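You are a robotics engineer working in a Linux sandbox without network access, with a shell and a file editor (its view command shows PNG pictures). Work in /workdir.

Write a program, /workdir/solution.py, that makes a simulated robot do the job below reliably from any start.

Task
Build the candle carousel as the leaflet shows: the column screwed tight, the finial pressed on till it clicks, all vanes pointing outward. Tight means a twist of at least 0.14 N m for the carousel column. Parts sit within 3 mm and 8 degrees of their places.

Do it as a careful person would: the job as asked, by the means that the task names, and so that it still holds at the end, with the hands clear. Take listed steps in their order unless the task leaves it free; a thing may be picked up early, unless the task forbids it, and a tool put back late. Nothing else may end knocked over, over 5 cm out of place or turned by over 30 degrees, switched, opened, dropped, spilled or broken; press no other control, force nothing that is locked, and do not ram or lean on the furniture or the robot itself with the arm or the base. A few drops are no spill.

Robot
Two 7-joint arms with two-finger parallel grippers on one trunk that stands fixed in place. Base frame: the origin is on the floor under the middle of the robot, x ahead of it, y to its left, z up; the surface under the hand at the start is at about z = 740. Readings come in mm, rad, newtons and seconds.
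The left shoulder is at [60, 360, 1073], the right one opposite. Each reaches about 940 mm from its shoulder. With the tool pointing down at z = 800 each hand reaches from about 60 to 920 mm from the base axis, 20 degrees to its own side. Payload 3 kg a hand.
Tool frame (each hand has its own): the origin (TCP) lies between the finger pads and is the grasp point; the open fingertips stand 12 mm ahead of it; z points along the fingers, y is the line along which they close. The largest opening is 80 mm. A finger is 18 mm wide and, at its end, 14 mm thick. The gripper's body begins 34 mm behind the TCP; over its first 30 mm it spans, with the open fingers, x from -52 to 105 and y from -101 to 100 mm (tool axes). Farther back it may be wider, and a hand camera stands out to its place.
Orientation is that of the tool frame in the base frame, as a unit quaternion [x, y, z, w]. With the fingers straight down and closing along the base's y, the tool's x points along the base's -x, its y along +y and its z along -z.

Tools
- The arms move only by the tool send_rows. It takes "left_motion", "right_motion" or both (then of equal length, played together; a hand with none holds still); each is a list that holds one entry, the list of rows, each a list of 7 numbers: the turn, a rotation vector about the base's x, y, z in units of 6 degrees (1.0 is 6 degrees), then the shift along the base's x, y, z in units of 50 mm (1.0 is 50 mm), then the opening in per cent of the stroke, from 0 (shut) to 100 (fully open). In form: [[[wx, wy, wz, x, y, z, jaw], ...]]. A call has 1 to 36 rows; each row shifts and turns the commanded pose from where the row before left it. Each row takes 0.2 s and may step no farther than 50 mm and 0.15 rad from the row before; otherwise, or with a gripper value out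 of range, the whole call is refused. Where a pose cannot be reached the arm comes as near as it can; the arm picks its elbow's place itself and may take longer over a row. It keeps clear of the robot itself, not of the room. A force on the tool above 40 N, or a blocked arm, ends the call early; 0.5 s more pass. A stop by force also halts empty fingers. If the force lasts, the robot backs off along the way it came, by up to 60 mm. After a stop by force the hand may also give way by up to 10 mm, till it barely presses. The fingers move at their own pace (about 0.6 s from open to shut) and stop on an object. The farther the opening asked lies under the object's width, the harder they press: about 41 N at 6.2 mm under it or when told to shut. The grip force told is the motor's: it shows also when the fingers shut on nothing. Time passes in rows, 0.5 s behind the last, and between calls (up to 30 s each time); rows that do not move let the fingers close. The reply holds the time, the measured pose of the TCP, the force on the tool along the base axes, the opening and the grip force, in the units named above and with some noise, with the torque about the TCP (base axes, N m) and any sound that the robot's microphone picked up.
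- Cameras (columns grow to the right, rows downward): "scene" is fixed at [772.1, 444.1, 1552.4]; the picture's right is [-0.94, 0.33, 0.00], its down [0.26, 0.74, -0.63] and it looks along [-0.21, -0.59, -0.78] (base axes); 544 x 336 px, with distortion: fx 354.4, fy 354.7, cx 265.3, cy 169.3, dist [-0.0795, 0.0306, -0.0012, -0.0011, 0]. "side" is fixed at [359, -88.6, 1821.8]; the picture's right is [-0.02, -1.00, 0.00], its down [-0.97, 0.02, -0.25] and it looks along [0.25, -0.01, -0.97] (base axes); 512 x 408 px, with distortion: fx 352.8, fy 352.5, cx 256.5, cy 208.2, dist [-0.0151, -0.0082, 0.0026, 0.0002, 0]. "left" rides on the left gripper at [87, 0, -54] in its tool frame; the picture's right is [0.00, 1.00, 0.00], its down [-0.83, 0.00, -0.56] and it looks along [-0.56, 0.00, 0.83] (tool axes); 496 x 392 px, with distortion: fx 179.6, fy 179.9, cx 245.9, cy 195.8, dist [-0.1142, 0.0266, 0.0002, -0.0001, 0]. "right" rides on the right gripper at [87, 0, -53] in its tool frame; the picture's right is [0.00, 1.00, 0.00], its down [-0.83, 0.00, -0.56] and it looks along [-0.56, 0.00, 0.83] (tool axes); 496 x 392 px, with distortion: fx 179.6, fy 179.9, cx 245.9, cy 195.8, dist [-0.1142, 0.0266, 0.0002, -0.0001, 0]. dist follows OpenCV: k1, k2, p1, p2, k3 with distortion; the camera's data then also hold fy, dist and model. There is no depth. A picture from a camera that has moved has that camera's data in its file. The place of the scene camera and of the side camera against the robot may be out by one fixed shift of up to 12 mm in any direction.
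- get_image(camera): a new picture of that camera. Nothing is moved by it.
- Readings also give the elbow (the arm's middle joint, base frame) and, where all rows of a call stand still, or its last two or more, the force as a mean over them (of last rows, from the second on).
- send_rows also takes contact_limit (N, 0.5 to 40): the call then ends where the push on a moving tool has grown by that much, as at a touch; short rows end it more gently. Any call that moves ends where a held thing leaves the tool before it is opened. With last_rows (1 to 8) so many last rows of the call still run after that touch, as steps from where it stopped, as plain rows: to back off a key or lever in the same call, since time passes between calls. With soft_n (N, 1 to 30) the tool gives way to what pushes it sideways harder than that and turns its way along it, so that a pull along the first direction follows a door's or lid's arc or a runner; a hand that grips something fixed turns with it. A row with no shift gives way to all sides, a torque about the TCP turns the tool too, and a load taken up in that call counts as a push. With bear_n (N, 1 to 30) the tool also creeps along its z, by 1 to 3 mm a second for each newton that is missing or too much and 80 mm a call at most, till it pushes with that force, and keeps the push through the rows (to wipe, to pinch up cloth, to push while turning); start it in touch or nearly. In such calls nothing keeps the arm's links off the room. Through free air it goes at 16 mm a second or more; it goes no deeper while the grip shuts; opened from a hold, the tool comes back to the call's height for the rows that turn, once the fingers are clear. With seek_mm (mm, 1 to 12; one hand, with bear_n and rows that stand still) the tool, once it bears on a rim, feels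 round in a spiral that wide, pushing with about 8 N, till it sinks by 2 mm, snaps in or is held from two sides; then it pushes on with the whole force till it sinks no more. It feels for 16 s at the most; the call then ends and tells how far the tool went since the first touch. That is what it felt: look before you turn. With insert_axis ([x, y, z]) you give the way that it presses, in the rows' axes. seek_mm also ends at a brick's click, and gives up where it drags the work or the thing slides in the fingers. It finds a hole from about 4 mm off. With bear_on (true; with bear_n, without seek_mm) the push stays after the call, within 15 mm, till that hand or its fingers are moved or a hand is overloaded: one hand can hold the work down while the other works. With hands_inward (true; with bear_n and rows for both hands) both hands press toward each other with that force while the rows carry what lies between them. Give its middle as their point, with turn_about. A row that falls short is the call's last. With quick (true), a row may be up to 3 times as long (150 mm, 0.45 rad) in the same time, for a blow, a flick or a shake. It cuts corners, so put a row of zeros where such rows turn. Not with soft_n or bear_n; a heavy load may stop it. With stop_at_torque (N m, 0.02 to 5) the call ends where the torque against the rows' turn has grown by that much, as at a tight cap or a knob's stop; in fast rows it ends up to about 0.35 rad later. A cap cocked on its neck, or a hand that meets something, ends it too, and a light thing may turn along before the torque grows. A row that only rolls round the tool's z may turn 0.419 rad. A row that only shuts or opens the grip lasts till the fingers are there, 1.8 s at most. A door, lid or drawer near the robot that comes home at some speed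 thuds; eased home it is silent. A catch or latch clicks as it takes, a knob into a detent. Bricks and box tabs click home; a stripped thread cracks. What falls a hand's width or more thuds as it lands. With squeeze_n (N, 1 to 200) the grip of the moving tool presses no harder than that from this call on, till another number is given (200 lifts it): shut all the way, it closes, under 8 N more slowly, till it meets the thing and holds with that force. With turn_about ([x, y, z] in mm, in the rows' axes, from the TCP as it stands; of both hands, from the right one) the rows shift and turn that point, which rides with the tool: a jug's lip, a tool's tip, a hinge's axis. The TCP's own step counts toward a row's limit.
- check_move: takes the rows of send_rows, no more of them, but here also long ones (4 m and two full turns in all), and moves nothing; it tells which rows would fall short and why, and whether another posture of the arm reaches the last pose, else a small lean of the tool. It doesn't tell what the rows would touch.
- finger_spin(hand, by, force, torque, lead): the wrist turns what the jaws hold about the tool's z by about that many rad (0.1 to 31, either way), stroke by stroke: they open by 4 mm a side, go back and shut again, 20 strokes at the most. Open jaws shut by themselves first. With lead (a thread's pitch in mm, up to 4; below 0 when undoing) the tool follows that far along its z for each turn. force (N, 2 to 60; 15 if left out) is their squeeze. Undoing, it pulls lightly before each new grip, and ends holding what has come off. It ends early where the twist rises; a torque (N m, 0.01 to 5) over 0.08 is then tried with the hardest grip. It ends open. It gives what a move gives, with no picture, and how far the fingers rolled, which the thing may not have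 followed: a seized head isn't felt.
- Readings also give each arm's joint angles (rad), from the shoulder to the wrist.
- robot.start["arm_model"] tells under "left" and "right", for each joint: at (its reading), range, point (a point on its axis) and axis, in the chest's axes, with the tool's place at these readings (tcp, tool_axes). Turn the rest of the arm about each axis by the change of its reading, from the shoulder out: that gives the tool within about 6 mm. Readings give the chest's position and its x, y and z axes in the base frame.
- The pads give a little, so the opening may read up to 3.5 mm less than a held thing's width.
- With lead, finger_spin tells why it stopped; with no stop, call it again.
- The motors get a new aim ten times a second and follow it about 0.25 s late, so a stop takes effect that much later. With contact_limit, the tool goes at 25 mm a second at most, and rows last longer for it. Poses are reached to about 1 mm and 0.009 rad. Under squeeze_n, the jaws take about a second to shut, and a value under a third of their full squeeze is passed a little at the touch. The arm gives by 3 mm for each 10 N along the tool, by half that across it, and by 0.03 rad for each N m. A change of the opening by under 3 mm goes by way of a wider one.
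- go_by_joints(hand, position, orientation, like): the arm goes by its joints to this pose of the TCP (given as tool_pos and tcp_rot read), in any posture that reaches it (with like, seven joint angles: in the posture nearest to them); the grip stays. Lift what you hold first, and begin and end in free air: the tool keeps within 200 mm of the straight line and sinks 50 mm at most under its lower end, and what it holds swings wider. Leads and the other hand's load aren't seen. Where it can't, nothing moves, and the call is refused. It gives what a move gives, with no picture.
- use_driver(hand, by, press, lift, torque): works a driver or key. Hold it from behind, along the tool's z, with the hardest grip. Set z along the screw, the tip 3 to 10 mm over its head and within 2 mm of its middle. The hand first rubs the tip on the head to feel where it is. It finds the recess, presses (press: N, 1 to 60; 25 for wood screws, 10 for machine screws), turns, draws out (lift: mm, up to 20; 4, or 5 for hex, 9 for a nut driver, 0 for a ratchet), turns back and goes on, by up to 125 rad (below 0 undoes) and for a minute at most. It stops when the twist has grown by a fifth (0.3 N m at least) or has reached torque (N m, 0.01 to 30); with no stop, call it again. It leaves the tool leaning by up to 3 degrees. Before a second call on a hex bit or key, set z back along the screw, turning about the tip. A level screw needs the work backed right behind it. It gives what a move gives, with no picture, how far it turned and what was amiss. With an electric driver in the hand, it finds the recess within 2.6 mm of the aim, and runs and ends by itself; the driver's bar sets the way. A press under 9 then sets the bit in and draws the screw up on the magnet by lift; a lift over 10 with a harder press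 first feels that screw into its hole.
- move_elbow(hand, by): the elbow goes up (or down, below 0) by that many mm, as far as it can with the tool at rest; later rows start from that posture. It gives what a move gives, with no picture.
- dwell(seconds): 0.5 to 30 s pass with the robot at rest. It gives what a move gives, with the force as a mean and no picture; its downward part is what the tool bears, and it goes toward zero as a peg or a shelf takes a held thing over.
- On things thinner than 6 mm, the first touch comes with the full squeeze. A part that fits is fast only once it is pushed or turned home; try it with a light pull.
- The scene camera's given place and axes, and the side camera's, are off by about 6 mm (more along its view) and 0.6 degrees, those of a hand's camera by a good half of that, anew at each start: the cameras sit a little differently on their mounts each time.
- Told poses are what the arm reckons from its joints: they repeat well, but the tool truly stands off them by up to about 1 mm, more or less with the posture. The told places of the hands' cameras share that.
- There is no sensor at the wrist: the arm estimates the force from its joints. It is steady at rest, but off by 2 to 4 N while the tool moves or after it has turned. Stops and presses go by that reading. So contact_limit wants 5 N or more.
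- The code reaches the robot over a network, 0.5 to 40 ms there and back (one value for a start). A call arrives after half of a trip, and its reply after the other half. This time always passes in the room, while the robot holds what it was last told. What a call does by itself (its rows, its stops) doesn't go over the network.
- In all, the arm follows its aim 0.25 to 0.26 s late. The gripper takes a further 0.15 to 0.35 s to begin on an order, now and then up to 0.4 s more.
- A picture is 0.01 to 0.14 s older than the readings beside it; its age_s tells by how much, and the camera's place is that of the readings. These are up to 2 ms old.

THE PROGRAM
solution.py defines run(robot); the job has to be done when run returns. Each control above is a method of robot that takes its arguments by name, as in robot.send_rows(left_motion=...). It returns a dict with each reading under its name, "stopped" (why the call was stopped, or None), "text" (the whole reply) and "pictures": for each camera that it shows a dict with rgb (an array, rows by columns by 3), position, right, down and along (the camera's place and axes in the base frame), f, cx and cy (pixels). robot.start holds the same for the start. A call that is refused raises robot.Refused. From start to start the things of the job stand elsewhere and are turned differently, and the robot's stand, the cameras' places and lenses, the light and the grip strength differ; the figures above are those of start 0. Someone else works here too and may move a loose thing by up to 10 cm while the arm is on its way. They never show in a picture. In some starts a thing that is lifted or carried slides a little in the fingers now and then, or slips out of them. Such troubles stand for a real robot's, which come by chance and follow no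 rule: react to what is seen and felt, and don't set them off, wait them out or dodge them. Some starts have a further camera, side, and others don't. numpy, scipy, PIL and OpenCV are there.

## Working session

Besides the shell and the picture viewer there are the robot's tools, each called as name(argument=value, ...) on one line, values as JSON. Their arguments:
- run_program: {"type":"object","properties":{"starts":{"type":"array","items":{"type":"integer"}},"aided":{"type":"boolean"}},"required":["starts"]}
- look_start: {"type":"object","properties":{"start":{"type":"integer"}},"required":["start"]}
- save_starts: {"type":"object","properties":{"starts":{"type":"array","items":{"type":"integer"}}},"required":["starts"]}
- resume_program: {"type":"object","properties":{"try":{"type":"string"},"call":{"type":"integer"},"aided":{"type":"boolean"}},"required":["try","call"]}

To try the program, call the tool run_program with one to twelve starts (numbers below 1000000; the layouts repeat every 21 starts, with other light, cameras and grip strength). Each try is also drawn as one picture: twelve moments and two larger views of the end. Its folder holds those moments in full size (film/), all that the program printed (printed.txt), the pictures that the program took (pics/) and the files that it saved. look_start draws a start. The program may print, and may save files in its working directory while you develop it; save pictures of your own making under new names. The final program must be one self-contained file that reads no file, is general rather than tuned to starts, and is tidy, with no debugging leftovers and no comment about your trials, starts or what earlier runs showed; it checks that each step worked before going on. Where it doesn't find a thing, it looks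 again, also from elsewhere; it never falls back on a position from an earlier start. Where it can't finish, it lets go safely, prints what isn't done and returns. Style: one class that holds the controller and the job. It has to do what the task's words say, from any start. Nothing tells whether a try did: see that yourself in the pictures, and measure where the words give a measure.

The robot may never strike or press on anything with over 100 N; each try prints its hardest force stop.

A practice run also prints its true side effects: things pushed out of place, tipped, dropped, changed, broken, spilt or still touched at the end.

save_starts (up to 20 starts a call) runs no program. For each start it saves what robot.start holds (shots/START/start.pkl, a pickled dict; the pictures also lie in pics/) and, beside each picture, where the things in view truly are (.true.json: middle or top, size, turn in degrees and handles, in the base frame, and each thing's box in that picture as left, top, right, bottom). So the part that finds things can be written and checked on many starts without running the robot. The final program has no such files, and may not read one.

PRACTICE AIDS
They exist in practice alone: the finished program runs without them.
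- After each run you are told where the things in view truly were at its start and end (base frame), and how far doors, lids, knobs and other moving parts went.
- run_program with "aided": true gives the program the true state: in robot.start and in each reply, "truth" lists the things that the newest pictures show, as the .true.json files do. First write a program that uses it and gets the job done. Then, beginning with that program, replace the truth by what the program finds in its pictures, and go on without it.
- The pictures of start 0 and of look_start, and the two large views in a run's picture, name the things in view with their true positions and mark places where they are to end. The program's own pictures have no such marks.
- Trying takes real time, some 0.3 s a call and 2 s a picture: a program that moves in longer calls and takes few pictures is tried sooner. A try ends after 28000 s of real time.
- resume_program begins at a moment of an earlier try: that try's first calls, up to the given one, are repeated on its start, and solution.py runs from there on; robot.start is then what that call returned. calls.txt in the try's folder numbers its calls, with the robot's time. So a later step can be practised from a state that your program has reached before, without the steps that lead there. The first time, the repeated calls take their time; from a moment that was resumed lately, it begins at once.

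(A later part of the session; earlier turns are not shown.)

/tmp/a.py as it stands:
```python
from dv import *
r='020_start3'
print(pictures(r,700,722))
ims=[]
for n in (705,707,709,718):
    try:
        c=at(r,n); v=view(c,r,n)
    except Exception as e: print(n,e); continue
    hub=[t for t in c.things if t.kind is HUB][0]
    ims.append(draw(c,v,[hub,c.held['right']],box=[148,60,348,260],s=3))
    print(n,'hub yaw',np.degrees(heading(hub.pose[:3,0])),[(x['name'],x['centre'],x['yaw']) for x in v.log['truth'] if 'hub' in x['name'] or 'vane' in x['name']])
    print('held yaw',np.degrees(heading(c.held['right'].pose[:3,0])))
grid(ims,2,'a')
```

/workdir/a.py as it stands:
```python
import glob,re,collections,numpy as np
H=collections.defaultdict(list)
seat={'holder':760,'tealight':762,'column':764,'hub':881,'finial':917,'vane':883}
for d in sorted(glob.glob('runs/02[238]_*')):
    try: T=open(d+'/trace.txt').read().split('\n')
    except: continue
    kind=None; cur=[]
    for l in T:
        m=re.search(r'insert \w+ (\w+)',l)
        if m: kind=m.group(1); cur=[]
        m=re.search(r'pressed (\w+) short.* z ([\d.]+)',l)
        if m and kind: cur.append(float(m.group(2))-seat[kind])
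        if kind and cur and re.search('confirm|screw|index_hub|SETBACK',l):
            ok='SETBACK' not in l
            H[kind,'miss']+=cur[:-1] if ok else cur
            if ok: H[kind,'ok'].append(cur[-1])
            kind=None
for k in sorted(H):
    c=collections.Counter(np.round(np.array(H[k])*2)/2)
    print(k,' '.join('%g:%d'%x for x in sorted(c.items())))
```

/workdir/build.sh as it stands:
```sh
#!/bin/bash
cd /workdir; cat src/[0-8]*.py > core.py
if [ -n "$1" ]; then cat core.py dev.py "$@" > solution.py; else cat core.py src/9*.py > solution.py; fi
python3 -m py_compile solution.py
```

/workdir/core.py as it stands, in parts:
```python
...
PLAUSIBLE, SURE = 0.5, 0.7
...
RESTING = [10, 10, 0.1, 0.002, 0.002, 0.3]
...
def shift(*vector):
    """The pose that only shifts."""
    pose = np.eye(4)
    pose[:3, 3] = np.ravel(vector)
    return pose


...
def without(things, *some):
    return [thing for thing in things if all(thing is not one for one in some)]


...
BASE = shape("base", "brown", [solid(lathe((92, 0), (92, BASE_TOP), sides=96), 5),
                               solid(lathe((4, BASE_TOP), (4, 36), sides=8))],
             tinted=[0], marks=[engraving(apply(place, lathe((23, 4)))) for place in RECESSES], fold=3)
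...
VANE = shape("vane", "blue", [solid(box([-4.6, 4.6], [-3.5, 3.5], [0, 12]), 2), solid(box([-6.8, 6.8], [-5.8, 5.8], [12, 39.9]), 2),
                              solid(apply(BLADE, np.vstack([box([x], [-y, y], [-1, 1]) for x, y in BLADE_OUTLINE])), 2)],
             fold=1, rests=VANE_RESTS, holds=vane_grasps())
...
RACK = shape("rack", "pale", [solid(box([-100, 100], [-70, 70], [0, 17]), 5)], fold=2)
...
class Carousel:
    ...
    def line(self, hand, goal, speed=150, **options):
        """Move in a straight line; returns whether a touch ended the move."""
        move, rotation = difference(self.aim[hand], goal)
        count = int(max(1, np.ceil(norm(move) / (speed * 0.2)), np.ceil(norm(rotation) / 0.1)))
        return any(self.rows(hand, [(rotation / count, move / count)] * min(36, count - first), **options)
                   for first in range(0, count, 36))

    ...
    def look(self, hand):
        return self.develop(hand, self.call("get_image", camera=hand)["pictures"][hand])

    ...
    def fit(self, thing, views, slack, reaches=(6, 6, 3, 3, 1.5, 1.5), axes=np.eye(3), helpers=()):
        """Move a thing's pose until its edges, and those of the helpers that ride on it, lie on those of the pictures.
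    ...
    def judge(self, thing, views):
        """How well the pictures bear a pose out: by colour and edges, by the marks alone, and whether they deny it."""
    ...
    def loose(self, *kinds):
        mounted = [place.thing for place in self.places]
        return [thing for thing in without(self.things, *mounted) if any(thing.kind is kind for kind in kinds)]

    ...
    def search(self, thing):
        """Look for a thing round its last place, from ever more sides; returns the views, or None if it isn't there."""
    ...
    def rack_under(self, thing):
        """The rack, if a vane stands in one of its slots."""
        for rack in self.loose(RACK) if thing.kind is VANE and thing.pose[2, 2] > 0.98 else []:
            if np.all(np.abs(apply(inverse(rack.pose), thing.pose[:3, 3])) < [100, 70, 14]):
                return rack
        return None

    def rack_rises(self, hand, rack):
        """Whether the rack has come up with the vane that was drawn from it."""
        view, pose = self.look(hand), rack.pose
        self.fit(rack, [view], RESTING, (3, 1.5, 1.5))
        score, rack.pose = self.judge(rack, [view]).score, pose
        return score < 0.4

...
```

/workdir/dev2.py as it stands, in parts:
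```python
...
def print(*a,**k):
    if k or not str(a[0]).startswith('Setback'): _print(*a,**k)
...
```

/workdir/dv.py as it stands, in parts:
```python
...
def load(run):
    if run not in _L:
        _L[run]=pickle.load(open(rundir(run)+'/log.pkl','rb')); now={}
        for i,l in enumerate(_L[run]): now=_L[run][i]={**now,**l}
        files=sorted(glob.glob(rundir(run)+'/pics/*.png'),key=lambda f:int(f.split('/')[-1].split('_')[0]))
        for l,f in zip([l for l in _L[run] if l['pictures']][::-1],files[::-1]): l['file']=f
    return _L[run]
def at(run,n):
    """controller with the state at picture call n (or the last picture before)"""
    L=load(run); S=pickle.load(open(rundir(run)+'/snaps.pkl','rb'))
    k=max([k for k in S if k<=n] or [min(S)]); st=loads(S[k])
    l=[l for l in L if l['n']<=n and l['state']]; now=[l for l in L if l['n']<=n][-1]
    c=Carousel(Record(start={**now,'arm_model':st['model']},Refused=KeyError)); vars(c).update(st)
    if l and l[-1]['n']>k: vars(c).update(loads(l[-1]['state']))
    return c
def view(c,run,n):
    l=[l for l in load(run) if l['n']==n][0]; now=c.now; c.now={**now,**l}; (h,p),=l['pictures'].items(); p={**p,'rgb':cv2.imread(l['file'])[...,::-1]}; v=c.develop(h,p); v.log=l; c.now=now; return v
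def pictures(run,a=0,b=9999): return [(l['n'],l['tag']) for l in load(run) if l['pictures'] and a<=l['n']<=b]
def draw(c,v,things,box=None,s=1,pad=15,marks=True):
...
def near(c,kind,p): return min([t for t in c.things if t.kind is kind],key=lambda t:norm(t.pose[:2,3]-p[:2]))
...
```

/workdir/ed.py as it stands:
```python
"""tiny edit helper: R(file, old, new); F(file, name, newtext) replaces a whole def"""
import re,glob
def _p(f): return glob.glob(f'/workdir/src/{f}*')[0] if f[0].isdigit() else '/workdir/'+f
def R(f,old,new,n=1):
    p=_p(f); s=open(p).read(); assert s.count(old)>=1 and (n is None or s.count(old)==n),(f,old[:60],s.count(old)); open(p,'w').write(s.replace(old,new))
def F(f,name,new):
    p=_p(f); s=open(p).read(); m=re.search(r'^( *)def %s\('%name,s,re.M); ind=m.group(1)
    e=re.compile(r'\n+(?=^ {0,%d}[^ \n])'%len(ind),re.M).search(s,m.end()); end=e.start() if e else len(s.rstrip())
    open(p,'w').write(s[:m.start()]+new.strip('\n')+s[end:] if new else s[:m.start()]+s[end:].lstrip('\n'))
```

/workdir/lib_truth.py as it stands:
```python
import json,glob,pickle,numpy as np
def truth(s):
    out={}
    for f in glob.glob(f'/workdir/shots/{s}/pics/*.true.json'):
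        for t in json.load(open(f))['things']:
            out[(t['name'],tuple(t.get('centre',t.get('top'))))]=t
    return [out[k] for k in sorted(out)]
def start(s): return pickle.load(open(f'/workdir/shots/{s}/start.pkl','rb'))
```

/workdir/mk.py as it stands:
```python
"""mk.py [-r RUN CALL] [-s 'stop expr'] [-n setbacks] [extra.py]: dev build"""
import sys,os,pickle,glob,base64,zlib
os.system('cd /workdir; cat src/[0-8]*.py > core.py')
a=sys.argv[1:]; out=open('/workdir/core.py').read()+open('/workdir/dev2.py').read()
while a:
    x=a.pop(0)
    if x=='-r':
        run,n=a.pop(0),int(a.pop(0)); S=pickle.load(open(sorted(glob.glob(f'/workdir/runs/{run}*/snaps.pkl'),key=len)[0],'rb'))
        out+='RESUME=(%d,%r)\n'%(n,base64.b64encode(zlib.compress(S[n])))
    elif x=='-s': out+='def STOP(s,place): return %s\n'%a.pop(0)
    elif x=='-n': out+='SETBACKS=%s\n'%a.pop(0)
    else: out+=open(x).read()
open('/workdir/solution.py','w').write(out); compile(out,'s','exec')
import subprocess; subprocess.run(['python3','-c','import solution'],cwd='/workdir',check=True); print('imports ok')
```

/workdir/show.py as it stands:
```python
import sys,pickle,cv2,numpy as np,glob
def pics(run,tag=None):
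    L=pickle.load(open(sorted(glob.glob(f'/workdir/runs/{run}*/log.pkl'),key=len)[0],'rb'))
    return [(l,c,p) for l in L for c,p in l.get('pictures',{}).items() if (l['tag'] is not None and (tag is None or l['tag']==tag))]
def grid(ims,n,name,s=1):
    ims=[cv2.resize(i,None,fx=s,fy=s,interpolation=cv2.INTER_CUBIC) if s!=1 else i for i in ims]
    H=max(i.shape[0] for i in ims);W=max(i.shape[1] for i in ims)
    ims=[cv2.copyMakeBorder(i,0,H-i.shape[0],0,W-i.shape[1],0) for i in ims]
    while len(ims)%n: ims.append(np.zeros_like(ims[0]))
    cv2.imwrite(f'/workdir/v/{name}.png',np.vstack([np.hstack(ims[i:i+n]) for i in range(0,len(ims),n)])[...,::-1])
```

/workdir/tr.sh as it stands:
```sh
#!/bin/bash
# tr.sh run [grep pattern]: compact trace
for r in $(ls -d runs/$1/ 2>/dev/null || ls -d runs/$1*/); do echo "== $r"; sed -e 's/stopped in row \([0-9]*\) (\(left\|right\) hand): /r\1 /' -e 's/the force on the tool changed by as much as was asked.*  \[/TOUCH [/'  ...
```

```bash
cd /workdir && python3 - <<'E'
from ed import *
R('02','Record(entry=11, inside=6.5, stop=3, force=6)','Record(entry=11, inside=8.5, stop=3, force=6)')
E
sed -i 's/02\[238\]/028/' a.py; python3 a.py | grep miss; ./tr.sh 028_start50 . 130 | awk '($1>=640 && $1<=755)' | grep -v "settled" | awk '/insert/{p=1} p' | grep -v "hold" | head -40;  ./tr.sh 028_start50 . 130 | awk '($1>=640 && $1<=755)' | grep hold | sed -n '3p;4p;10p;30p'; ./tr.sh 028_start46 . 150 | awk '($1>=535 && $1<=615)' | grep -v "settled"
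```

```text
('column', 'miss') 
('finial', 'miss') 
('holder', 'miss') 
('hub', 'miss') 7:1 21.5:1 23:1 23.5:2
('tealight', 'miss') 5:1 5.5:2 6:3 6.5:10 7:3 11.5:2
('vane', 'miss') 7.5:1 8:2 8.5:3 9:15 9.5:2 10:3 11:1
 653 854 hold right 0.11 op 11.2 off [-0.8 -0.1 -2.5] [0. -0.3 -0. ] err [-2.4 0.9 -0.2] tilt 1/4
 655 855 hold right 0.11 op 11.2 off [-0.8 -0.1 -2.5] [0. -0.3 -0. ] err [-2.5 0.4 -0.2] tilt 1/4
 672 870 hold right 0.11 op 11.2 off [-0.8 -0.1 -2.5] [0. -0.3 -0. ] err [-2.3 0.7 -0.8] tilt 1/3
 746 931 hold right 0.11 op 11.2 off [-0.8 -0.1 -2.4] [0.1 -0.5 -0.1] err [-2.5 0.7 -0. ] tilt 1/4
 537 635 locate finial 2 0.67/0.61 moved [-0.4 0.7 0. ] err [-1.1 1.2 -1.5] tilt 1/1
 537 635 mount vane
 537 635 search vane[510 100 753]
 542 645 -> vane[509 101 751] 2 0.80 err [-0.5 -0.9 -0.3] tilt 90/90
 543 648 take right vane[814 -499 765] ('top', 0.0, 1, 0)0.4
 546 654 MISSED vane 1 0.06/0.06 moved [0. 0. 0.] err [8.5 6.5 -0. ] tilt 0/2
 546 654 SETBACK the vane isn't where it was
 548 656 mount vane
 548 656 search vane[814 -499 765]
 552 662 -> vane[805 -507 765] 2 T 0.86 err [-0.5 -1. -0.3] tilt 2/2
 552 662 take right vane[805 -507 765] ('top', 0.0, 1, 0)0.4
 559 669 locate vane 3 0.81/0.83 moved [-0.3 -0.9 -1.8] err [-0.8 -1.9 -2. ] tilt 2/2
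 563 674 locate vane 4 0.80/0.77 moved [0.1 0.2 0.5] err [-0.7 -1.6 -1.6] tilt 2/2
 569 683 SETBACK the vane is caught
 569 683 mount vane
 569 683 search vane[804 -507 763]
 573 689 -> vane[804 -507 765] 2 T 0.92 err [-0.5 -0.7 -0.4] tilt 2/2
 573 689 take right vane[804 -507 765] ('top', 0.0, 1, 0)0.5
 580 697 locate vane 3 0.84/0.85 moved [-0.2 -1.2 -1.5] err [-0.6 -1.9 -1.9] tilt 2/2
 584 702 locate vane 4 0.80/0.78 moved [0. 0.3 0.7] err [-0.6 -1.6 -1.2] tilt 2/2
 590 711 SETBACK the vane is caught
 590 711 survey
 606 734 vane[509 102 751] 0.82 vane[928 -471 751] 0.78 vane[803 -507 765] 0.87 vane[536 -665 751] 0.79 vane[803 -635 751] 0.71 vane[430 -524 750] 0.7
 606 734 mount vane
 606 734 take right vane[803 -507 765] ('top', 0.0, 1, 0)0.8
 609 749 locate vane 1 0.86/0.86 moved [-0.1 1. -0. ] err [0.3 -0.3 -0.1] tilt 2/2
 613 754 locate vane 2 0.82/0.79 moved [-0. 0.2 -0.1] err [0.3 -0.1 -0.1] tilt 3/2
```

```bash
cd /workdir && ./tr.sh 028_start50 . 130 | awk '($1>=610 && $1<=655)' | grep -v "settled"; cat > a.py <<'E'
from dv import *
ims=[]
run='028_start50'
P=pictures(run,625,655); print(P)
for n,_ in [P[-6],P[-3]]:
    c=at(run,n); v=view(c,run,n); t=c.held['right']
    ims.append(draw(c,v,[t],70,3.5))
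run='028_start46'
for n in (563,566):
    try:
        c=at(run,n); v=view(c,run,n); t=near(c,VANE,np.array([804,-507])); ims.append(cv2.resize(draw(c,v,[t]+c.loose(RACK),None,1),(620,490)))
    except Exception as e: print(n,e,pictures(run,560,570))
for r in load(run):
    if 563<=r['n']<=569: print(r['n'],r['control'],r['right_tool_pos'],r['right_ft_force'],(r['stopped'] or '')[:40])
grid(ims,4,'a')
E
python3 a.py
```

```text
 611 809 pass_on left top
 613 812 hold left 0.90 op 1.6 off [1.1 0.1 -3. ] [-0.1 0.1 0.1] err [1.5 -0.6 -1.5] tilt 45/45
 613 812 take right vane[511 88 831] ('top', 0.0, 1, 0)1.1
 620 818 locate vane 3 0.76/0.81 moved [-1.3 2.5 1.3] err [0.3 1.8 -0.2] tilt 45/45
 624 822 locate vane 4 0.75/0.70 moved [0.1 -0.5 0.3] err [0.4 1.3 0. ] tilt 45/45
 628 830 insert right vane
 636 838 hold right 0.61 op 11.2 off [-0.8 -0.1 -2.5] [0. -0.3 -0. ] err [-2.3 -0.3 -0.7] tilt 1/3
 636 838 locate hub 3 0.82/0.87 moved [0.4 -2.3 0. ] err [0.4 -0.2 0. ] tilt 1/1
 636 838 locate hub 3 0.82/0.75 moved [-0. -0. 0.] err [0.4 -0.2 0.1] tilt 1/1
 642 846 pressed True short [-0.3 1.4 13.4] z 892.0 F [-0.7, 0.0, 1.3]
 643 846 hold right 0.11 op 11.2 off [-0.8 -0.1 -2.5] [0. -0.3 -0. ] err [-2.1 0.8 -0. ] tilt 1/3
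 645 847 hold right 0.10 op 11.2 off [-0.8 -0.1 -2.5] [0. -0.3 -0. ] err [-2.2 0.6 -0.7] tilt 1/3
 652 854 pressed True short [0.4 1. 13.4] z 892.0 F [1.1, -0.7, 1.5]
 653 854 hold right 0.11 op 11.2 off [-0.8 -0.1 -2.5] [0. -0.3 -0. ] err [-2.4 0.9 -0.2] tilt 1/4
 655 855 hold right 0.11 op 11.2 off [-0.8 -0.1 -2.5] [0. -0.3 -0. ] err [-2.5 0.4 -0.2] tilt 1/4
[(631, 'mount/insert'), (633, 'mount/insert'), (635, 'mount/insert'), (636, 'mount/insert'), (643, 'mount/insert'), (645, 'mount/insert'), (653, 'mount/insert'), (655, 'mount/insert')]
563 get_image [801.3, -478.2, 782.2] [0.5, 1.0, 0.2] 
564 send_rows [801.4, -478.2, 782.3] [0.6, 1.1, -0.2] 
565 send_rows [801.5, -478.3, 817.3] [0.1, 0.1, -2.1] 
566 get_image [801.5, -478.3, 817.3] [0.1, 0.1, -2.1] 
567 send_rows [801.4, -477.9, 782.2] [-1.2, -0.9, 2.2] 
568 send_rows [801.3, -477.9, 782.1] [-1.4, -1.3, 1.9] 
569 send_rows [802.5, -479.9, 837.7] [-1.0, -1.2, -1.2] 
```

View /workdir/v/a.png

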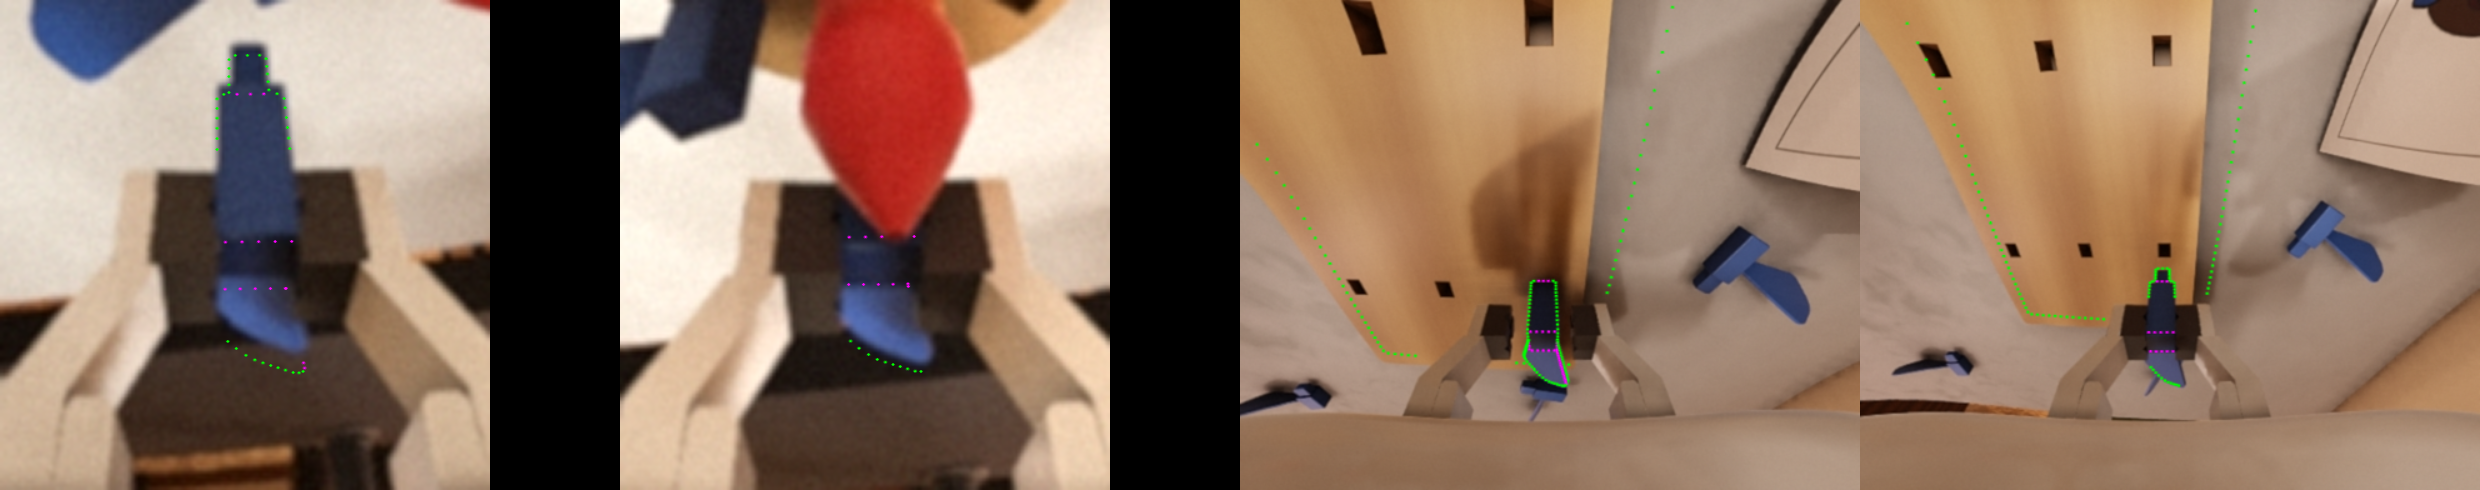

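```bash
cd /workdir && python3 - <<'E'
from ed import *
F('50','rack_rises','''
    def sees_resting(self, hand, thing):
        """Whether the hand's camera shows a thing on the table at about its place."""
        view, pose = self.look(hand), thing.pose
        self.fit(thing, [view], RESTING, (3, 1.5, 1.5))
        score, thing.pose = self.judge(thing, [view]).score, pose
        return score > 0.4
''')
R('50','''        """Grip a thing and lift it clear; what is caught in something is put back."""''','''        """Grip a thing and lift it clear; what is caught in something, or takes the rack along, is put back."""''')
R('50','''        caught = self.line(hand, shift(0, 0, 35 if rack else 25) @ gripped, 20 if rack else 40, contact_limit=15)
        if caught or (rack and self.rack_rises(hand, rack)):''','''        watched = rack and self.sees_resting(hand, rack)
        caught = self.line(hand, shift(0, 0, 35 if rack else 25) @ gripped, 20 if rack else 40, contact_limit=15)
        if caught or (watched and not self.sees_resting(hand, rack)):''')
F('40','verify','''
    def verify(self, thing):
        """Look for a loose part whose pose is in doubt, and for the rack that it stood in; one not found is forgotten."""
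        if thing.score < SURE and (rack := self.rack_under(thing)):
            self.search(rack)
        if thing.score < SURE and not self.search(thing):
            self.things = without(self.things, thing)
            return False
        return True
''')
R('40','for tumbled in (False, True) if thing.kind is not BASE else (False,):','for tumbled in (False, True) if thing.kind.grasps else (False,):')
E
./build.sh; python3 mk.py
```

```text
imports ok
```

run_program(starts=[52,53,54,55,56,57,58,59,60,67,69,71], aided=true)

```text
start 52: the program ran to its end; ended at 1325 s after 992 calls; force stops 0; side effects: none; picture: runs/029_start52/film.png
truly, at the start (base frame, mm): carousel base middle [590.0, -205.0, 758.0], turned -86.0 degrees; tealight holder middle [462.0, -69.0, 746.0], turned 6.0 degrees; tall tealight middle [383.0, 118.0, 749.0], turned 102.0 degrees; tealight holder middle [558.0, 27.0, 746.0], turned -40.0 degrees; tall tealight middle [507.0, 175.0, 749.0], turned 32.0 degrees; tealight holder middle [659.0, -6.0, 746.0], turned 32.0 degrees; tall tealight middle [730.0, -100.0, 749.0], turned 20.0 degrees; vane hub middle [395.0, -199.0, 762.0], turned -106.0 degrees; blue vane middle [656.0, -626.0, 751.0], turned -125.0 degrees; blue vane middle [833.0, -525.0, 751.0], turned -1.0 degrees; blue vane middle [383.0, -445.0, 751.0], turned 147.0 degrees; blue vane middle [591.0, -389.0, 751.0], turned 77.0 degrees; blue vane middle [410.0, -548.0, 751.0], turned 63.0 degrees; blue vane middle [712.0, -218.0, 751.0], turned 96.0 degrees; carousel column middle [453.0, -328.0, 811.0], turned 91.0 degrees; red finial middle [491.0, -416.0, 758.0], turned -175.0 degrees
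truly, at the end (base frame, mm): carousel base middle [591.0, -207.0, 758.0], turned -100.0 degrees; tealight holder middle [648.0, -217.0, 766.0], turned -18.0 degrees; tall tealight middle [571.0, -154.0, 772.0], turned 91.0 degrees; tealight holder middle [553.0, -252.0, 766.0], turned -65.0 degrees; tall tealight middle [552.0, -252.0, 772.0], turned 14.0 degrees; tealight holder middle [571.0, -153.0, 766.0], turned 20.0 degrees; tall tealight middle [648.0, -217.0, 772.0], turned 6.0 degrees; vane hub middle [591.0, -207.0, 903.0], turned -40.0 degrees; blue vane middle [639.0, -247.0, 902.0], turned -40.0 degrees; blue vane middle [650.0, -185.0, 902.0], turned 20.0 degrees; blue vane middle [580.0, -269.0, 902.0], turned -100.0 degrees; blue vane middle [542.0, -167.0, 901.0], turned 140.0 degrees; blue vane middle [601.0, -145.0, 902.0], turned 80.0 degrees; blue vane middle [532.0, -229.0, 901.0], turned -160.0 degrees; carousel column middle [591.0, -207.0, 835.0], turned 84.0 degrees; red finial middle [590.0, -207.0, 936.0], turned -119.0 degrees
The carousel is built.

start 53: the program ran to its end; ended at 1145 s after 862 calls; force stops 0; side effects: none; picture: runs/029_start53/film.png
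truly, at the start (base frame, mm): carousel base middle [594.0, -188.0, 758.0], turned -94.0 degrees; tealight holder middle [605.0, 16.0, 746.0], turned -27.0 degrees; tall tealight middle [731.0, -109.0, 749.0], turned -170.0 degrees; tealight holder middle [372.0, 46.0, 746.0], turned 170.0 degrees; tall tealight middle [374.0, -110.0, 749.0], turned 125.0 degrees; tealight holder middle [651.0, 99.0, 746.0], turned 22.0 degrees; tall tealight middle [510.0, -10.0, 749.0], turned 103.0 degrees; vane hub middle [521.0, -408.0, 762.0], turned -104.0 degrees; blue vane middle [404.0, -493.0, 751.0], turned -119.0 degrees; blue vane middle [753.0, -242.0, 751.0], turned -74.0 degrees; blue vane middle [466.0, -579.0, 751.0], turned -108.0 degrees; blue vane middle [402.0, -311.0, 751.0], turned -105.0 degrees; blue vane middle [747.0, -329.0, 757.0], turned 101.0 degrees; blue vane middle [606.0, -558.0, 761.0], turned 41.0 degrees; carousel column middle [409.0, -394.0, 811.0], turned 55.0 degrees; red finial middle [464.0, -113.0, 758.0], turned -78.0 degrees
truly, at the end (base frame, mm): carousel base middle [592.0, -190.0, 758.0], turned -97.0 degrees; tealight holder middle [649.0, -196.0, 766.0], turned -29.0 degrees; tall tealight middle [648.0, -196.0, 772.0], turned -168.0 degrees; tealight holder middle [556.0, -236.0, 766.0], turned 158.0 degrees; tall tealight middle [556.0, -236.0, 772.0], turned 117.0 degrees; tealight holder middle [569.0, -137.0, 766.0], turned 18.0 degrees; tall tealight middle [569.0, -138.0, 772.0], turned 108.0 degrees; vane hub middle [592.0, -190.0, 903.0], turned -37.0 degrees; blue vane middle [584.0, -252.0, 902.0], turned -97.0 degrees; blue vane middle [642.0, -228.0, 901.0], turned -37.0 degrees; blue vane middle [650.0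, -165.0, 902.0], turned 23.0 degrees; blue vane middle [534.0, -214.0, 902.0], turned -157.0 degrees; blue vane middle [600.0, -127.0, 902.0], turned 83.0 degrees; blue vane middle [542.0, -152.0, 902.0], turned 143.0 degrees; carousel column middle [592.0, -190.0, 835.0], turned 46.0 degrees; red finial middle [592.0, -190.0, 936.0], turned -14.0 degrees
The carousel is built.

start 54: the program ran to its end; ended at 1128 s after 880 calls; force stops 0; side effects: none; picture: runs/029_start54/film.png
truly, at the start (base frame, mm): carousel base middle [652.0, -123.0, 758.0], turned -92.0 degrees; tealight holder middle [600.0, 20.0, 746.0], turned -150.0 degrees; tall tealight middle [744.0, 26.0, 749.0], turned 25.0 degrees; tealight holder middle [480.0, -110.0, 746.0], turned -16.0 degrees; tall tealight middle [816.0, -11.0, 749.0], turned 23.0 degrees; tealight holder middle [864.0, 92.0, 746.0], turned -129.0 degrees; tall tealight middle [740.0, 205.0, 749.0], turned 145.0 degrees; vane hub middle [623.0, -298.0, 762.0], turned -170.0 degrees; blue vane middle [391.0, -297.0, 751.0], turned -155.0 degrees; blue vane middle [772.0, -341.0, 765.0], turned -90.0 degrees; blue vane middle [815.0, -135.0, 751.0], turned -130.0 degrees; blue vane middle [661.0, -540.0, 751.0], turned -49.0 degrees; blue vane middle [505.0, -344.0, 751.0], turned 136.0 degrees; blue vane middle [920.0, -494.0, 751.0], turned -126.0 degrees; carousel column middle [570.0, -464.0, 811.0], turned 147.0 degrees; red finial middle [563.0, -530.0, 758.0], turned 82.0 degrees
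truly, at the end (base frame, mm): carousel base middle [649.0, -124.0, 758.0], turned -94.0 degrees; tealight holder middle [707.0, -128.0, 766.0], turned -159.0 degrees; tall tealight middle [707.0, -127.0, 772.0], turned 31.0 degrees; tealight holder middle [624.0, -72.0, 766.0], turned -16.0 degrees; tall tealight middle [624.0, -71.0, 772.0], turned -6.0 degrees; tealight holder middle [616.0, -172.0, 766.0], turned -99.0 degrees; tall tealight middle [616.0, -171.0, 772.0], turned 138.0 degrees; vane hub middle [649.0, -124.0, 903.0], turned -95.0 degrees; blue vane middle [701.0, -160.0, 902.0], turned -35.0 degrees; blue vane middle [592.0, -151.0, 902.0], turned -155.0 degrees; blue vane middle [706.0, -97.0, 902.0], turned 25.0 degrees; blue vane middle [654.0, -61.0, 902.0], turned 85.0 degrees; blue vane middle [644.0, -187.0, 902.0], turned -95.0 degrees; blue vane middle [597.0, -88.0, 902.0], turned 145.0 degrees; carousel column middle [649.0, -124.0, 835.0], turned 143.0 degrees; red finial middle [649.0, -124.0, 936.0], turned 133.0 degrees
The carousel is built.

start 55: the program ran to its end; ended at 1256 s after 917 calls; force stops 0; side effects: none; picture: runs/029_start55/film.png
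truly, at the start (base frame, mm): carousel base middle [575.0, -144.0, 758.0], turned -85.0 degrees; tealight holder middle [605.0, 27.0, 746.0], turned -23.0 degrees; tall tealight middle [739.0, -31.0, 749.0], turned 118.0 degrees; tealight holder middle [440.0, -252.0, 746.0], turned -89.0 degrees; tall tealight middle [817.0, 176.0, 749.0], turned 84.0 degrees; tealight holder middle [396.0, -87.0, 746.0], turned 69.0 degrees; tall tealight middle [535.0, 40.0, 749.0], turned -18.0 degrees; vane hub middle [421.0, -345.0, 762.0], turned -180.0 degrees; blue vane middle [682.0, -554.0, 751.0], turned 29.0 degrees; blue vane middle [672.0, -341.0, 765.0], turned -90.0 degrees; blue vane middle [761.0, -301.0, 751.0], turned 92.0 degrees; blue vane middle [580.0, -558.0, 751.0], turned 68.0 degrees; blue vane middle [820.0, -474.0, 751.0], turned -29.0 degrees; blue vane middle [604.0, -269.0, 751.0], turned -1.0 degrees; carousel column middle [503.0, -509.0, 811.0], turned -72.0 degrees; red finial middle [513.0, -354.0, 758.0], turned -52.0 degrees
truly, at the end (base frame, mm): carousel base middle [657.0, -183.0, 758.0], turned -91.0 degrees; tealight holder middle [715.0, -183.0, 766.0], turned -35.0 degrees; tall tealight middle [714.0, -183.0, 772.0], turned 110.0 degrees; tealight holder middle [626.0, -232.0, 766.0], turned -101.0 degrees; tall tealight middle [626.0, -231.0, 772.0], turned 70.0 degrees; tealight holder middle [628.0, -132.0, 766.0], turned 60.0 degrees; tall tealight middle [628.0, -132.0, 772.0], turned -21.0 degrees; vane hub middle [656.0, -182.0, 903.0], turned -90.0 degrees; blue vane middle [711.0, -151.0, 902.0], turned 30.0 degrees; blue vane middle [602.0, -214.0, 902.0], turned -150.0 degrees; blue vane middle [602.0, -150.0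, 902.0], turned 150.0 degrees; blue vane middle [657.0, -119.0, 902.0], turned 90.0 degrees; blue vane middle [656.0, -245.0, 902.0], turned -90.0 degrees; blue vane middle [711.0, -214.0, 902.0], turned -30.0 degrees; carousel column middle [657.0, -183.0, 835.0], turned -82.0 degrees; red finial middle [656.0, -182.0, 936.0], turned 5.0 degrees
The carousel is built.

start 56: the program ran to its end; ended at 1123 s after 895 calls; force stops 0; side effects: none; picture: runs/029_start56/film.png
truly, at the start (base frame, mm): carousel base middle [509.0, -169.0, 758.0], turned -8.0 degrees; tealight holder middle [795.0, 123.0, 746.0], turned -146.0 degrees; tall tealight middle [633.0, -18.0, 749.0], turned 99.0 degrees; tealight holder middle [445.0, 40.0, 746.0], turned -27.0 degrees; tall tealight middle [521.0, 14.0, 749.0], turned 66.0 degrees; tealight holder middle [585.0, 93.0, 746.0], turned 30.0 degrees; tall tealight middle [712.0, -114.0, 749.0], turned -88.0 degrees; vane hub middle [534.0, -392.0, 762.0], turned -87.0 degrees; blue vane middle [321.0, -464.0, 751.0], turned -171.0 degrees; blue vane middle [758.0, -217.0, 751.0], turned -95.0 degrees; blue vane middle [683.0, -236.0, 751.0], turned -107.0 degrees; blue vane middle [424.0, -571.0, 751.0], turned -32.0 degrees; blue vane middle [631.0, -635.0, 751.0], turned -140.0 degrees; blue vane middle [554.0, -502.0, 751.0], turned 73.0 degrees; carousel column middle [413.0, -373.0, 811.0], turned 17.0 degrees; red finial middle [730.0, -621.0, 758.0], turned 103.0 degrees
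truly, at the end (base frame, mm): carousel base middle [509.0, -169.0, 758.0], turned -8.0 degrees; tealight holder middle [455.0, -191.0, 766.0], turned -153.0 degrees; tall tealight middle [518.0, -111.0, 772.0], turned 107.0 degrees; tealight holder middle [554.0, -205.0, 766.0], turned -23.0 degrees; tall tealight middle [553.0, -205.0, 772.0], turned 67.0 degrees; tealight holder middle [517.0, -112.0, 766.0], turned 28.0 degrees; tall tealight middle [455.0, -191.0, 772.0], turned -94.0 degrees; vane hub middle [509.0, -169.0, 903.0], turned -9.0 degrees; blue vane middle [469.0, -218.0, 902.0], turned -129.0 degrees; blue vane middle [486.0, -110.0, 902.0], turned 111.0 degrees; blue vane middle [532.0, -228.0, 901.0], turned -69.0 degrees; blue vane middle [548.0, -120.0, 902.0], turned 51.0 degrees; blue vane middle [446.0, -160.0, 902.0], turned 171.0 degrees; blue vane middle [571.0, -179.0, 902.0], turned -9.0 degrees; carousel column middle [509.0, -169.0, 835.0], turned 19.0 degrees; red finial middle [509.0, -169.0, 936.0], turned 163.0 degrees
The carousel is built.

start 57: the program ran to its end; ended at 1163 s after 868 calls; force stops 0; side effects: none; picture: runs/029_start57/film.png
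truly, at the start (base frame, mm): carousel base middle [607.0, -179.0, 758.0], turned -74.0 degrees; tealight holder middle [612.0, 166.0, 746.0], turned 167.0 degrees; tall tealight middle [476.0, 127.0, 749.0], turned -117.0 degrees; tealight holder middle [591.0, 15.0, 746.0], turned 67.0 degrees; tall tealight middle [667.0, -10.0, 749.0], turned -19.0 degrees; tealight holder middle [365.0, -89.0, 746.0], turned 122.0 degrees; tall tealight middle [724.0, 81.0, 749.0], turned -4.0 degrees; vane hub middle [335.0, -462.0, 762.0], turned -152.0 degrees; blue vane middle [667.0, -634.0, 751.0], turned -11.0 degrees; blue vane middle [398.0, -301.0, 751.0], turned 144.0 degrees; blue vane middle [531.0, -408.0, 751.0], turned 111.0 degrees; blue vane middle [600.0, -529.0, 751.0], turned 99.0 degrees; blue vane middle [541.0, -631.0, 751.0], turned 99.0 degrees; blue vane middle [753.0, -525.0, 767.0], turned 161.0 degrees; carousel column middle [471.0, -516.0, 811.0], turned -71.0 degrees; red finial middle [812.0, -466.0, 758.0], turned 156.0 degrees
truly, at the end (base frame, mm): carousel base middle [606.0, -179.0, 758.0], turned -74.0 degrees; tealight holder middle [592.0, -234.0, 766.0], turned 169.0 degrees; tall tealight middle [592.0, -233.0, 772.0], turned -132.0 degrees; tealight holder middle [662.0, -163.0, 766.0], turned 74.0 degrees; tall tealight middle [662.0, -163.0, 772.0], turned -15.0 degrees; tealight holder middle [565.0, -139.0, 766.0], turned 123.0 degrees; tall tealight middle [565.0, -139.0, 772.0], turned -12.0 degrees; vane hub middle [606.0, -179.0, 903.0], turned -73.0 degrees; blue vane middle [668.0, -193.0, 902.0], turned -13.0 degrees; blue vane middle [563.0, -225.0, 902.0], turned -133.0 degrees; blue vane middle [625.0, -239.0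, 902.0], turned -73.0 degrees; blue vane middle [588.0, -118.0, 902.0], turned 107.0 degrees; blue vane middle [650.0, -133.0, 902.0], turned 47.0 degrees; blue vane middle [545.0, -164.0, 902.0], turned 166.0 degrees; carousel column middle [606.0, -179.0, 835.0], turned -71.0 degrees; red finial middle [606.0, -179.0, 936.0], turned -148.0 degrees
The carousel is built.

start 58: the program ran to its end; ended at 1256 s after 957 calls; force stops 0; side effects: none; picture: runs/029_start58/film.png
truly, at the start (base frame, mm): carousel base middle [648.0, -134.0, 758.0], turned -88.0 degrees; tealight holder middle [693.0, 151.0, 746.0], turned 4.0 degrees; tall tealight middle [582.0, 93.0, 749.0], turned 50.0 degrees; tealight holder middle [569.0, 202.0, 746.0], turned 25.0 degrees; tall tealight middle [552.0, 23.0, 749.0], turned 47.0 degrees; tealight holder middle [702.0, 9.0, 746.0], turned 95.0 degrees; tall tealight middle [785.0, -16.0, 749.0], turned -146.0 degrees; vane hub middle [461.0, -342.0, 762.0], turned -92.0 degrees; blue vane middle [855.0, -429.0, 751.0], turned -110.0 degrees; blue vane middle [670.0, -263.0, 751.0], turned -8.0 degrees; blue vane middle [450.0, -128.0, 751.0], turned -171.0 degrees; blue vane middle [369.0, -442.0, 751.0], turned 165.0 degrees; blue vane middle [854.0, -533.0, 751.0], turned -74.0 degrees; blue vane middle [554.0, -545.0, 751.0], turned -151.0 degrees; carousel column middle [568.0, -319.0, 811.0], turned -37.0 degrees; red finial middle [691.0, -603.0, 758.0], turned 72.0 degrees
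truly, at the end (base frame, mm): carousel base middle [648.0, -134.0, 758.0], turned -90.0 degrees; tealight holder middle [619.0, -84.0, 766.0], turned 1.0 degrees; tall tealight middle [618.0, -184.0, 772.0], turned 47.0 degrees; tealight holder middle [618.0, -184.0, 766.0], turned 31.0 degrees; tall tealight middle [619.0, -84.0, 772.0], turned 39.0 degrees; tealight holder middle [705.0, -134.0, 766.0], turned 84.0 degrees; tall tealight middle [705.0, -134.0, 772.0], turned -155.0 degrees; vane hub middle [647.0, -134.0, 903.0], turned -29.0 degrees; blue vane middle [593.0, -167.0, 901.0], turned -149.0 degrees; blue vane middle [649.0, -197.0, 902.0], turned -89.0 degrees; blue vane middle [646.0, -71.0, 902.0], turned 91.0 degrees; blue vane middle [703.0, -165.0, 902.0], turned -29.0 degrees; blue vane middle [592.0, -103.0, 901.0], turned 151.0 degrees; blue vane middle [701.0, -101.0, 902.0], turned 31.0 degrees; carousel column middle [648.0, -134.0, 835.0], turned -48.0 degrees; red finial middle [647.0, -134.0, 936.0], turned 134.0 degrees
The carousel is built.

start 59: the program ran to its end; ended at 1133 s after 857 calls; force stops 0; side effects: none; picture: runs/029_start59/film.png
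truly, at the start (base frame, mm): carousel base middle [583.0, -195.0, 758.0], turned -90.0 degrees; tealight holder middle [652.0, 137.0, 746.0], turned -40.0 degrees; tall tealight middle [610.0, 61.0, 749.0], turned -2.0 degrees; tealight holder middle [730.0, -165.0, 746.0], turned -75.0 degrees; tall tealight middle [730.0, 48.0, 749.0], turned -110.0 degrees; tealight holder middle [633.0, -61.0, 746.0], turned 96.0 degrees; tall tealight middle [451.0, 38.0, 749.0], turned -126.0 degrees; vane hub middle [403.0, -328.0, 762.0], turned 19.0 degrees; blue vane middle [457.0, -422.0, 751.0], turned -40.0 degrees; blue vane middle [713.0, -34.0, 751.0], turned -94.0 degrees; blue vane middle [713.0, -268.0, 751.0], turned 65.0 degrees; blue vane middle [526.0, -545.0, 751.0], turned 168.0 degrees; blue vane middle [655.0, -519.0, 765.0], turned 114.0 degrees; blue vane middle [522.0, -626.0, 751.0], turned -93.0 degrees; carousel column middle [512.0, -352.0, 811.0], turned -88.0 degrees; red finial middle [397.0, -561.0, 758.0], turned -19.0 degrees
truly, at the end (base frame, mm): carousel base middle [584.0, -196.0, 758.0], turned -97.0 degrees; tealight holder middle [550.0, -243.0, 766.0], turned -15.0 degrees; tall tealight middle [642.0, -201.0, 772.0], turned -19.0 degrees; tealight holder middle [561.0, -143.0, 766.0], turned -77.0 degrees; tall tealight middle [550.0, -243.0, 772.0], turned -111.0 degrees; tealight holder middle [642.0, -202.0, 766.0], turned 83.0 degrees; tall tealight middle [562.0, -143.0, 772.0], turned -132.0 degrees; vane hub middle [584.0, -196.0, 903.0], turned 84.0 degrees; blue vane middle [526.0, -221.0, 902.0], turned -156.0 degrees; blue vane middle [533.0, -158.0, 902.0], turned 144.0 degrees; blue vane middle [577.0, -258.0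, 902.0], turned -96.0 degrees; blue vane middle [635.0, -233.0, 902.0], turned -36.0 degrees; blue vane middle [642.0, -170.0, 902.0], turned 24.0 degrees; blue vane middle [591.0, -133.0, 902.0], turned 84.0 degrees; carousel column middle [584.0, -196.0, 835.0], turned -104.0 degrees; red finial middle [584.0, -196.0, 936.0], turned 45.0 degrees
The carousel is built.

start 60: the program ran to its end; ended at 1904 s after 1109 calls; force stops 0; side effects: none; picture: runs/029_start60/film.png
truly, at the start (base frame, mm): carousel base middle [663.0, -253.0, 758.0], turned -90.0 degrees; tealight holder middle [849.0, 64.0, 746.0], turned -175.0 degrees; tall tealight middle [387.0, -186.0, 749.0], turned -78.0 degrees; tealight holder middle [597.0, 120.0, 746.0], turned 51.0 degrees; tall tealight middle [502.0, -159.0, 749.0], turned -12.0 degrees; tealight holder middle [400.0, -23.0, 746.0], turned -13.0 degrees; tall tealight middle [676.0, -89.0, 749.0], turned -127.0 degrees; vane hub middle [445.0, -528.0, 762.0], turned -178.0 degrees; blue vane middle [882.0, -510.0, 751.0], turned -44.0 degrees; blue vane middle [545.0, -452.0, 751.0], turned 167.0 degrees; blue vane middle [508.0, -292.0, 751.0], turned -33.0 degrees; blue vane middle [636.0, -584.0, 751.0], turned 109.0 degrees; blue vane middle [773.0, -323.0, 751.0], turned 89.0 degrees; blue vane middle [753.0, -600.0, 763.0], turned 23.0 degrees; carousel column middle [576.0, -503.0, 811.0], turned 146.0 degrees; red finial middle [469.0, -449.0, 758.0], turned 68.0 degrees
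truly, at the end (base frame, mm): carousel base middle [664.0, -252.0, 758.0], turned -90.0 degrees; tealight holder middle [635.0, -203.0, 766.0], turned 153.0 degrees; tall tealight middle [636.0, -302.0, 772.0], turned -80.0 degrees; tealight holder middle [635.0, -302.0, 766.0], turned 56.0 degrees; tall tealight middle [636.0, -203.0, 772.0], turned -12.0 degrees; tealight holder middle [722.0, -253.0, 766.0], turned -19.0 degrees; tall tealight middle [722.0, -253.0, 772.0], turned -131.0 degrees; vane hub middle [664.0, -252.0, 903.0], turned -90.0 degrees; blue vane middle [609.0, -221.0, 902.0], turned 150.0 degrees; blue vane middle [664.0, -315.0, 901.0], turned -90.0 degrees; blue vane middle [610.0, -284.0, 902.0], turned -150.0 degrees; blue vane middle [719.0, -221.0, 902.0], turned 30.0 degrees; blue vane middle [719.0, -284.0, 901.0], turned -30.0 degrees; blue vane middle [664.0, -189.0, 902.0], turned 90.0 degrees; carousel column middle [664.0, -252.0, 835.0], turned 143.0 degrees; red finial middle [664.0, -252.0, 936.0], turned 132.0 degrees
The carousel is built.

start 67: the program ran to its end; ended at 1306 s after 964 calls; force stops 0; side effects: none; picture: runs/029_start67/film.png
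truly, at the start (base frame, mm): carousel base middle [687.0, -200.0, 758.0], turned -90.0 degrees; tealight holder middle [528.0, -136.0, 746.0], turned 155.0 degrees; tall tealight middle [818.0, -116.0, 749.0], turned -19.0 degrees; tealight holder middle [494.0, -228.0, 746.0], turned 31.0 degrees; tall tealight middle [716.0, -32.0, 749.0], turned 9.0 degrees; tealight holder middle [597.0, 35.0, 746.0], turned -138.0 degrees; tall tealight middle [737.0, 98.0, 749.0], turned -97.0 degrees; vane hub middle [627.0, -365.0, 762.0], turned -89.0 degrees; blue vane middle [804.0, -635.0, 751.0], turned -102.0 degrees; blue vane middle [828.0, -336.0, 751.0], turned -32.0 degrees; blue vane middle [928.0, -472.0, 751.0], turned -22.0 degrees; blue vane middle [429.0, -525.0, 751.0], turned 146.0 degrees; blue vane middle [536.0, -666.0, 751.0], turned -179.0 degrees; blue vane middle [814.0, -499.0, 765.0], turned -88.0 degrees; carousel column middle [533.0, -347.0, 811.0], turned -30.0 degrees; red finial middle [472.0, -366.0, 758.0], turned -54.0 degrees
truly, at the end (base frame, mm): carousel base middle [688.0, -201.0, 758.0], turned -91.0 degrees; tealight holder middle [746.0, -202.0, 766.0], turned 155.0 degrees; tall tealight middle [746.0, -202.0, 772.0], turned -18.0 degrees; tealight holder middle [661.0, -150.0, 766.0], turned 31.0 degrees; tall tealight middle [661.0, -150.0, 772.0], turned 13.0 degrees; tealight holder middle [658.0, -250.0, 766.0], turned -132.0 degrees; tall tealight middle [658.0, -249.0, 772.0], turned -76.0 degrees; vane hub middle [688.0, -201.0, 903.0], turned -30.0 degrees; blue vane middle [743.0, -169.0, 902.0], turned 30.0 degrees; blue vane middle [688.0, -264.0, 902.0], turned -90.0 degrees; blue vane middle [633.0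, -169.0, 902.0], turned 150.0 degrees; blue vane middle [743.0, -232.0, 902.0], turned -30.0 degrees; blue vane middle [688.0, -138.0, 902.0], turned 90.0 degrees; blue vane middle [633.0, -232.0, 902.0], turned -150.0 degrees; carousel column middle [688.0, -201.0, 835.0], turned -36.0 degrees; red finial middle [688.0, -201.0, 936.0], turned 10.0 degrees
The carousel is built.

start 69: the program ran to its end; ended at 1254 s after 914 calls; force stops 0; side effects: none; picture: runs/029_start69/film.png
truly, at the start (base frame, mm): carousel base middle [574.0, -138.0, 758.0], turned 175.0 degrees; tealight holder middle [582.0, 124.0, 746.0], turned -128.0 degrees; tall tealight middle [744.0, 212.0, 749.0], turned 127.0 degrees; tealight holder middle [485.0, 17.0, 746.0], turned -165.0 degrees; tall tealight middle [749.0, 20.0, 749.0], turned 76.0 degrees; tealight holder middle [601.0, 22.0, 746.0], turned -80.0 degrees; tall tealight middle [580.0, 203.0, 749.0], turned -2.0 degrees; vane hub middle [488.0, -298.0, 762.0], turned -2.0 degrees; blue vane middle [716.0, -523.0, 761.0], turned 97.0 degrees; blue vane middle [720.0, -246.0, 751.0], turned 142.0 degrees; blue vane middle [767.0, -69.0, 751.0], turned -74.0 degrees; blue vane middle [554.0, -416.0, 751.0], turned 152.0 degrees; blue vane middle [779.0, -431.0, 758.0], turned 160.0 degrees; blue vane middle [567.0, -618.0, 751.0], turned 179.0 degrees; carousel column middle [623.0, -542.0, 811.0], turned -123.0 degrees; red finial middle [562.0, -490.0, 758.0], turned -160.0 degrees
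truly, at the end (base frame, mm): carousel base middle [574.0, -138.0, 758.0], turned 175.0 degrees; tealight holder middle [569.0, -196.0, 766.0], turned -134.0 degrees; tall tealight middle [569.0, -197.0, 772.0], turned 116.0 degrees; tealight holder middle [527.0, -105.0, 766.0], turned -166.0 degrees; tall tealight middle [626.0, -115.0, 772.0], turned 82.0 degrees; tealight holder middle [627.0, -114.0, 766.0], turned -84.0 degrees; tall tealight middle [527.0, -106.0, 772.0], turned -1.0 degrees; vane hub middle [574.0, -138.0, 903.0], turned 55.0 degrees; blue vane middle [637.0, -144.0, 902.0], turned -5.0 degrees; blue vane middle [538.0, -190.0, 902.0], turned -125.0 degrees; blue vane middle [601.0, -196.0, 902.0], turned -65.0 degrees; blue vane middle [512.0, -133.0, 902.0], turned 175.0 degrees; blue vane middle [548.0, -81.0, 902.0], turned 115.0 degrees; blue vane middle [611.0, -87.0, 902.0], turned 55.0 degrees; carousel column middle [574.0, -138.0, 835.0], turned -126.0 degrees; red finial middle [574.0, -138.0, 936.0], turned -90.0 degrees
The carousel is built.

start 71: the program ran to its end; ended at 1674 s after 1203 calls; force stops 1, the hardest at 40 N; side effects: none; picture: runs/029_start71/film.png
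truly, at the start (base frame, mm): carousel base middle [774.0, -52.0, 758.0], turned 176.0 degrees; tealight holder middle [530.0, 15.0, 746.0], turned 20.0 degrees; tall tealight middle [636.0, 45.0, 749.0], turned -180.0 degrees; tealight holder middle [830.0, 92.0, 746.0], turned -179.0 degrees; tall tealight middle [529.0, 191.0, 749.0], turned -67.0 degrees; tealight holder middle [506.0, -130.0, 746.0], turned -111.0 degrees; tall tealight middle [688.0, 192.0, 749.0], turned 147.0 degrees; vane hub middle [619.0, -285.0, 762.0], turned -87.0 degrees; blue vane middle [623.0, -399.0, 751.0], turned -138.0 degrees; blue vane middle [653.0, -166.0, 751.0], turned -95.0 degrees; blue vane middle [697.0, -585.0, 751.0], turned 66.0 degrees; blue vane middle [925.0, -497.0, 751.0], turned -52.0 degrees; blue vane middle [813.0, -475.0, 757.0], turned 46.0 degrees; blue vane middle [628.0, -565.0, 751.0], turned -92.0 degrees; carousel column middle [430.0, -222.0, 811.0], turned -171.0 degrees; red finial middle [499.0, -364.0, 758.0], turned -176.0 degrees
truly, at the end (base frame, mm): carousel base middle [775.0, -53.0, 758.0], turned 174.0 degrees; tealight holder middle [728.0, -20.0, 766.0], turned 26.0 degrees; tall tealight middle [828.0, -31.0, 772.0], turned -149.0 degrees; tealight holder middle [828.0, -30.0, 766.0], turned 177.0 degrees; tall tealight middle [770.0, -112.0, 772.0], turned -60.0 degrees; tealight holder middle [770.0, -112.0, 766.0], turned -117.0 degrees; tall tealight middle [729.0, -21.0, 772.0], turned 141.0 degrees; vane hub middle [775.0, -53.0, 903.0], turned 55.0 degrees; blue vane middle [739.0, -105.0, 902.0], turned -125.0 degrees; blue vane middle [802.0, -111.0, 902.0], turned -65.0 degrees; blue vane middle [811.0, -2.0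, 902.0], turned 55.0 degrees; blue vane middle [748.0, 4.0, 902.0], turned 115.0 degrees; blue vane middle [712.0, -48.0, 902.0], turned 175.0 degrees; blue vane middle [838.0, -59.0, 902.0], turned -5.0 degrees; carousel column middle [775.0, -53.0, 835.0], turned -166.0 degrees; red finial middle [775.0, -53.0, 936.0], turned -50.0 degrees
The carousel is built.
```

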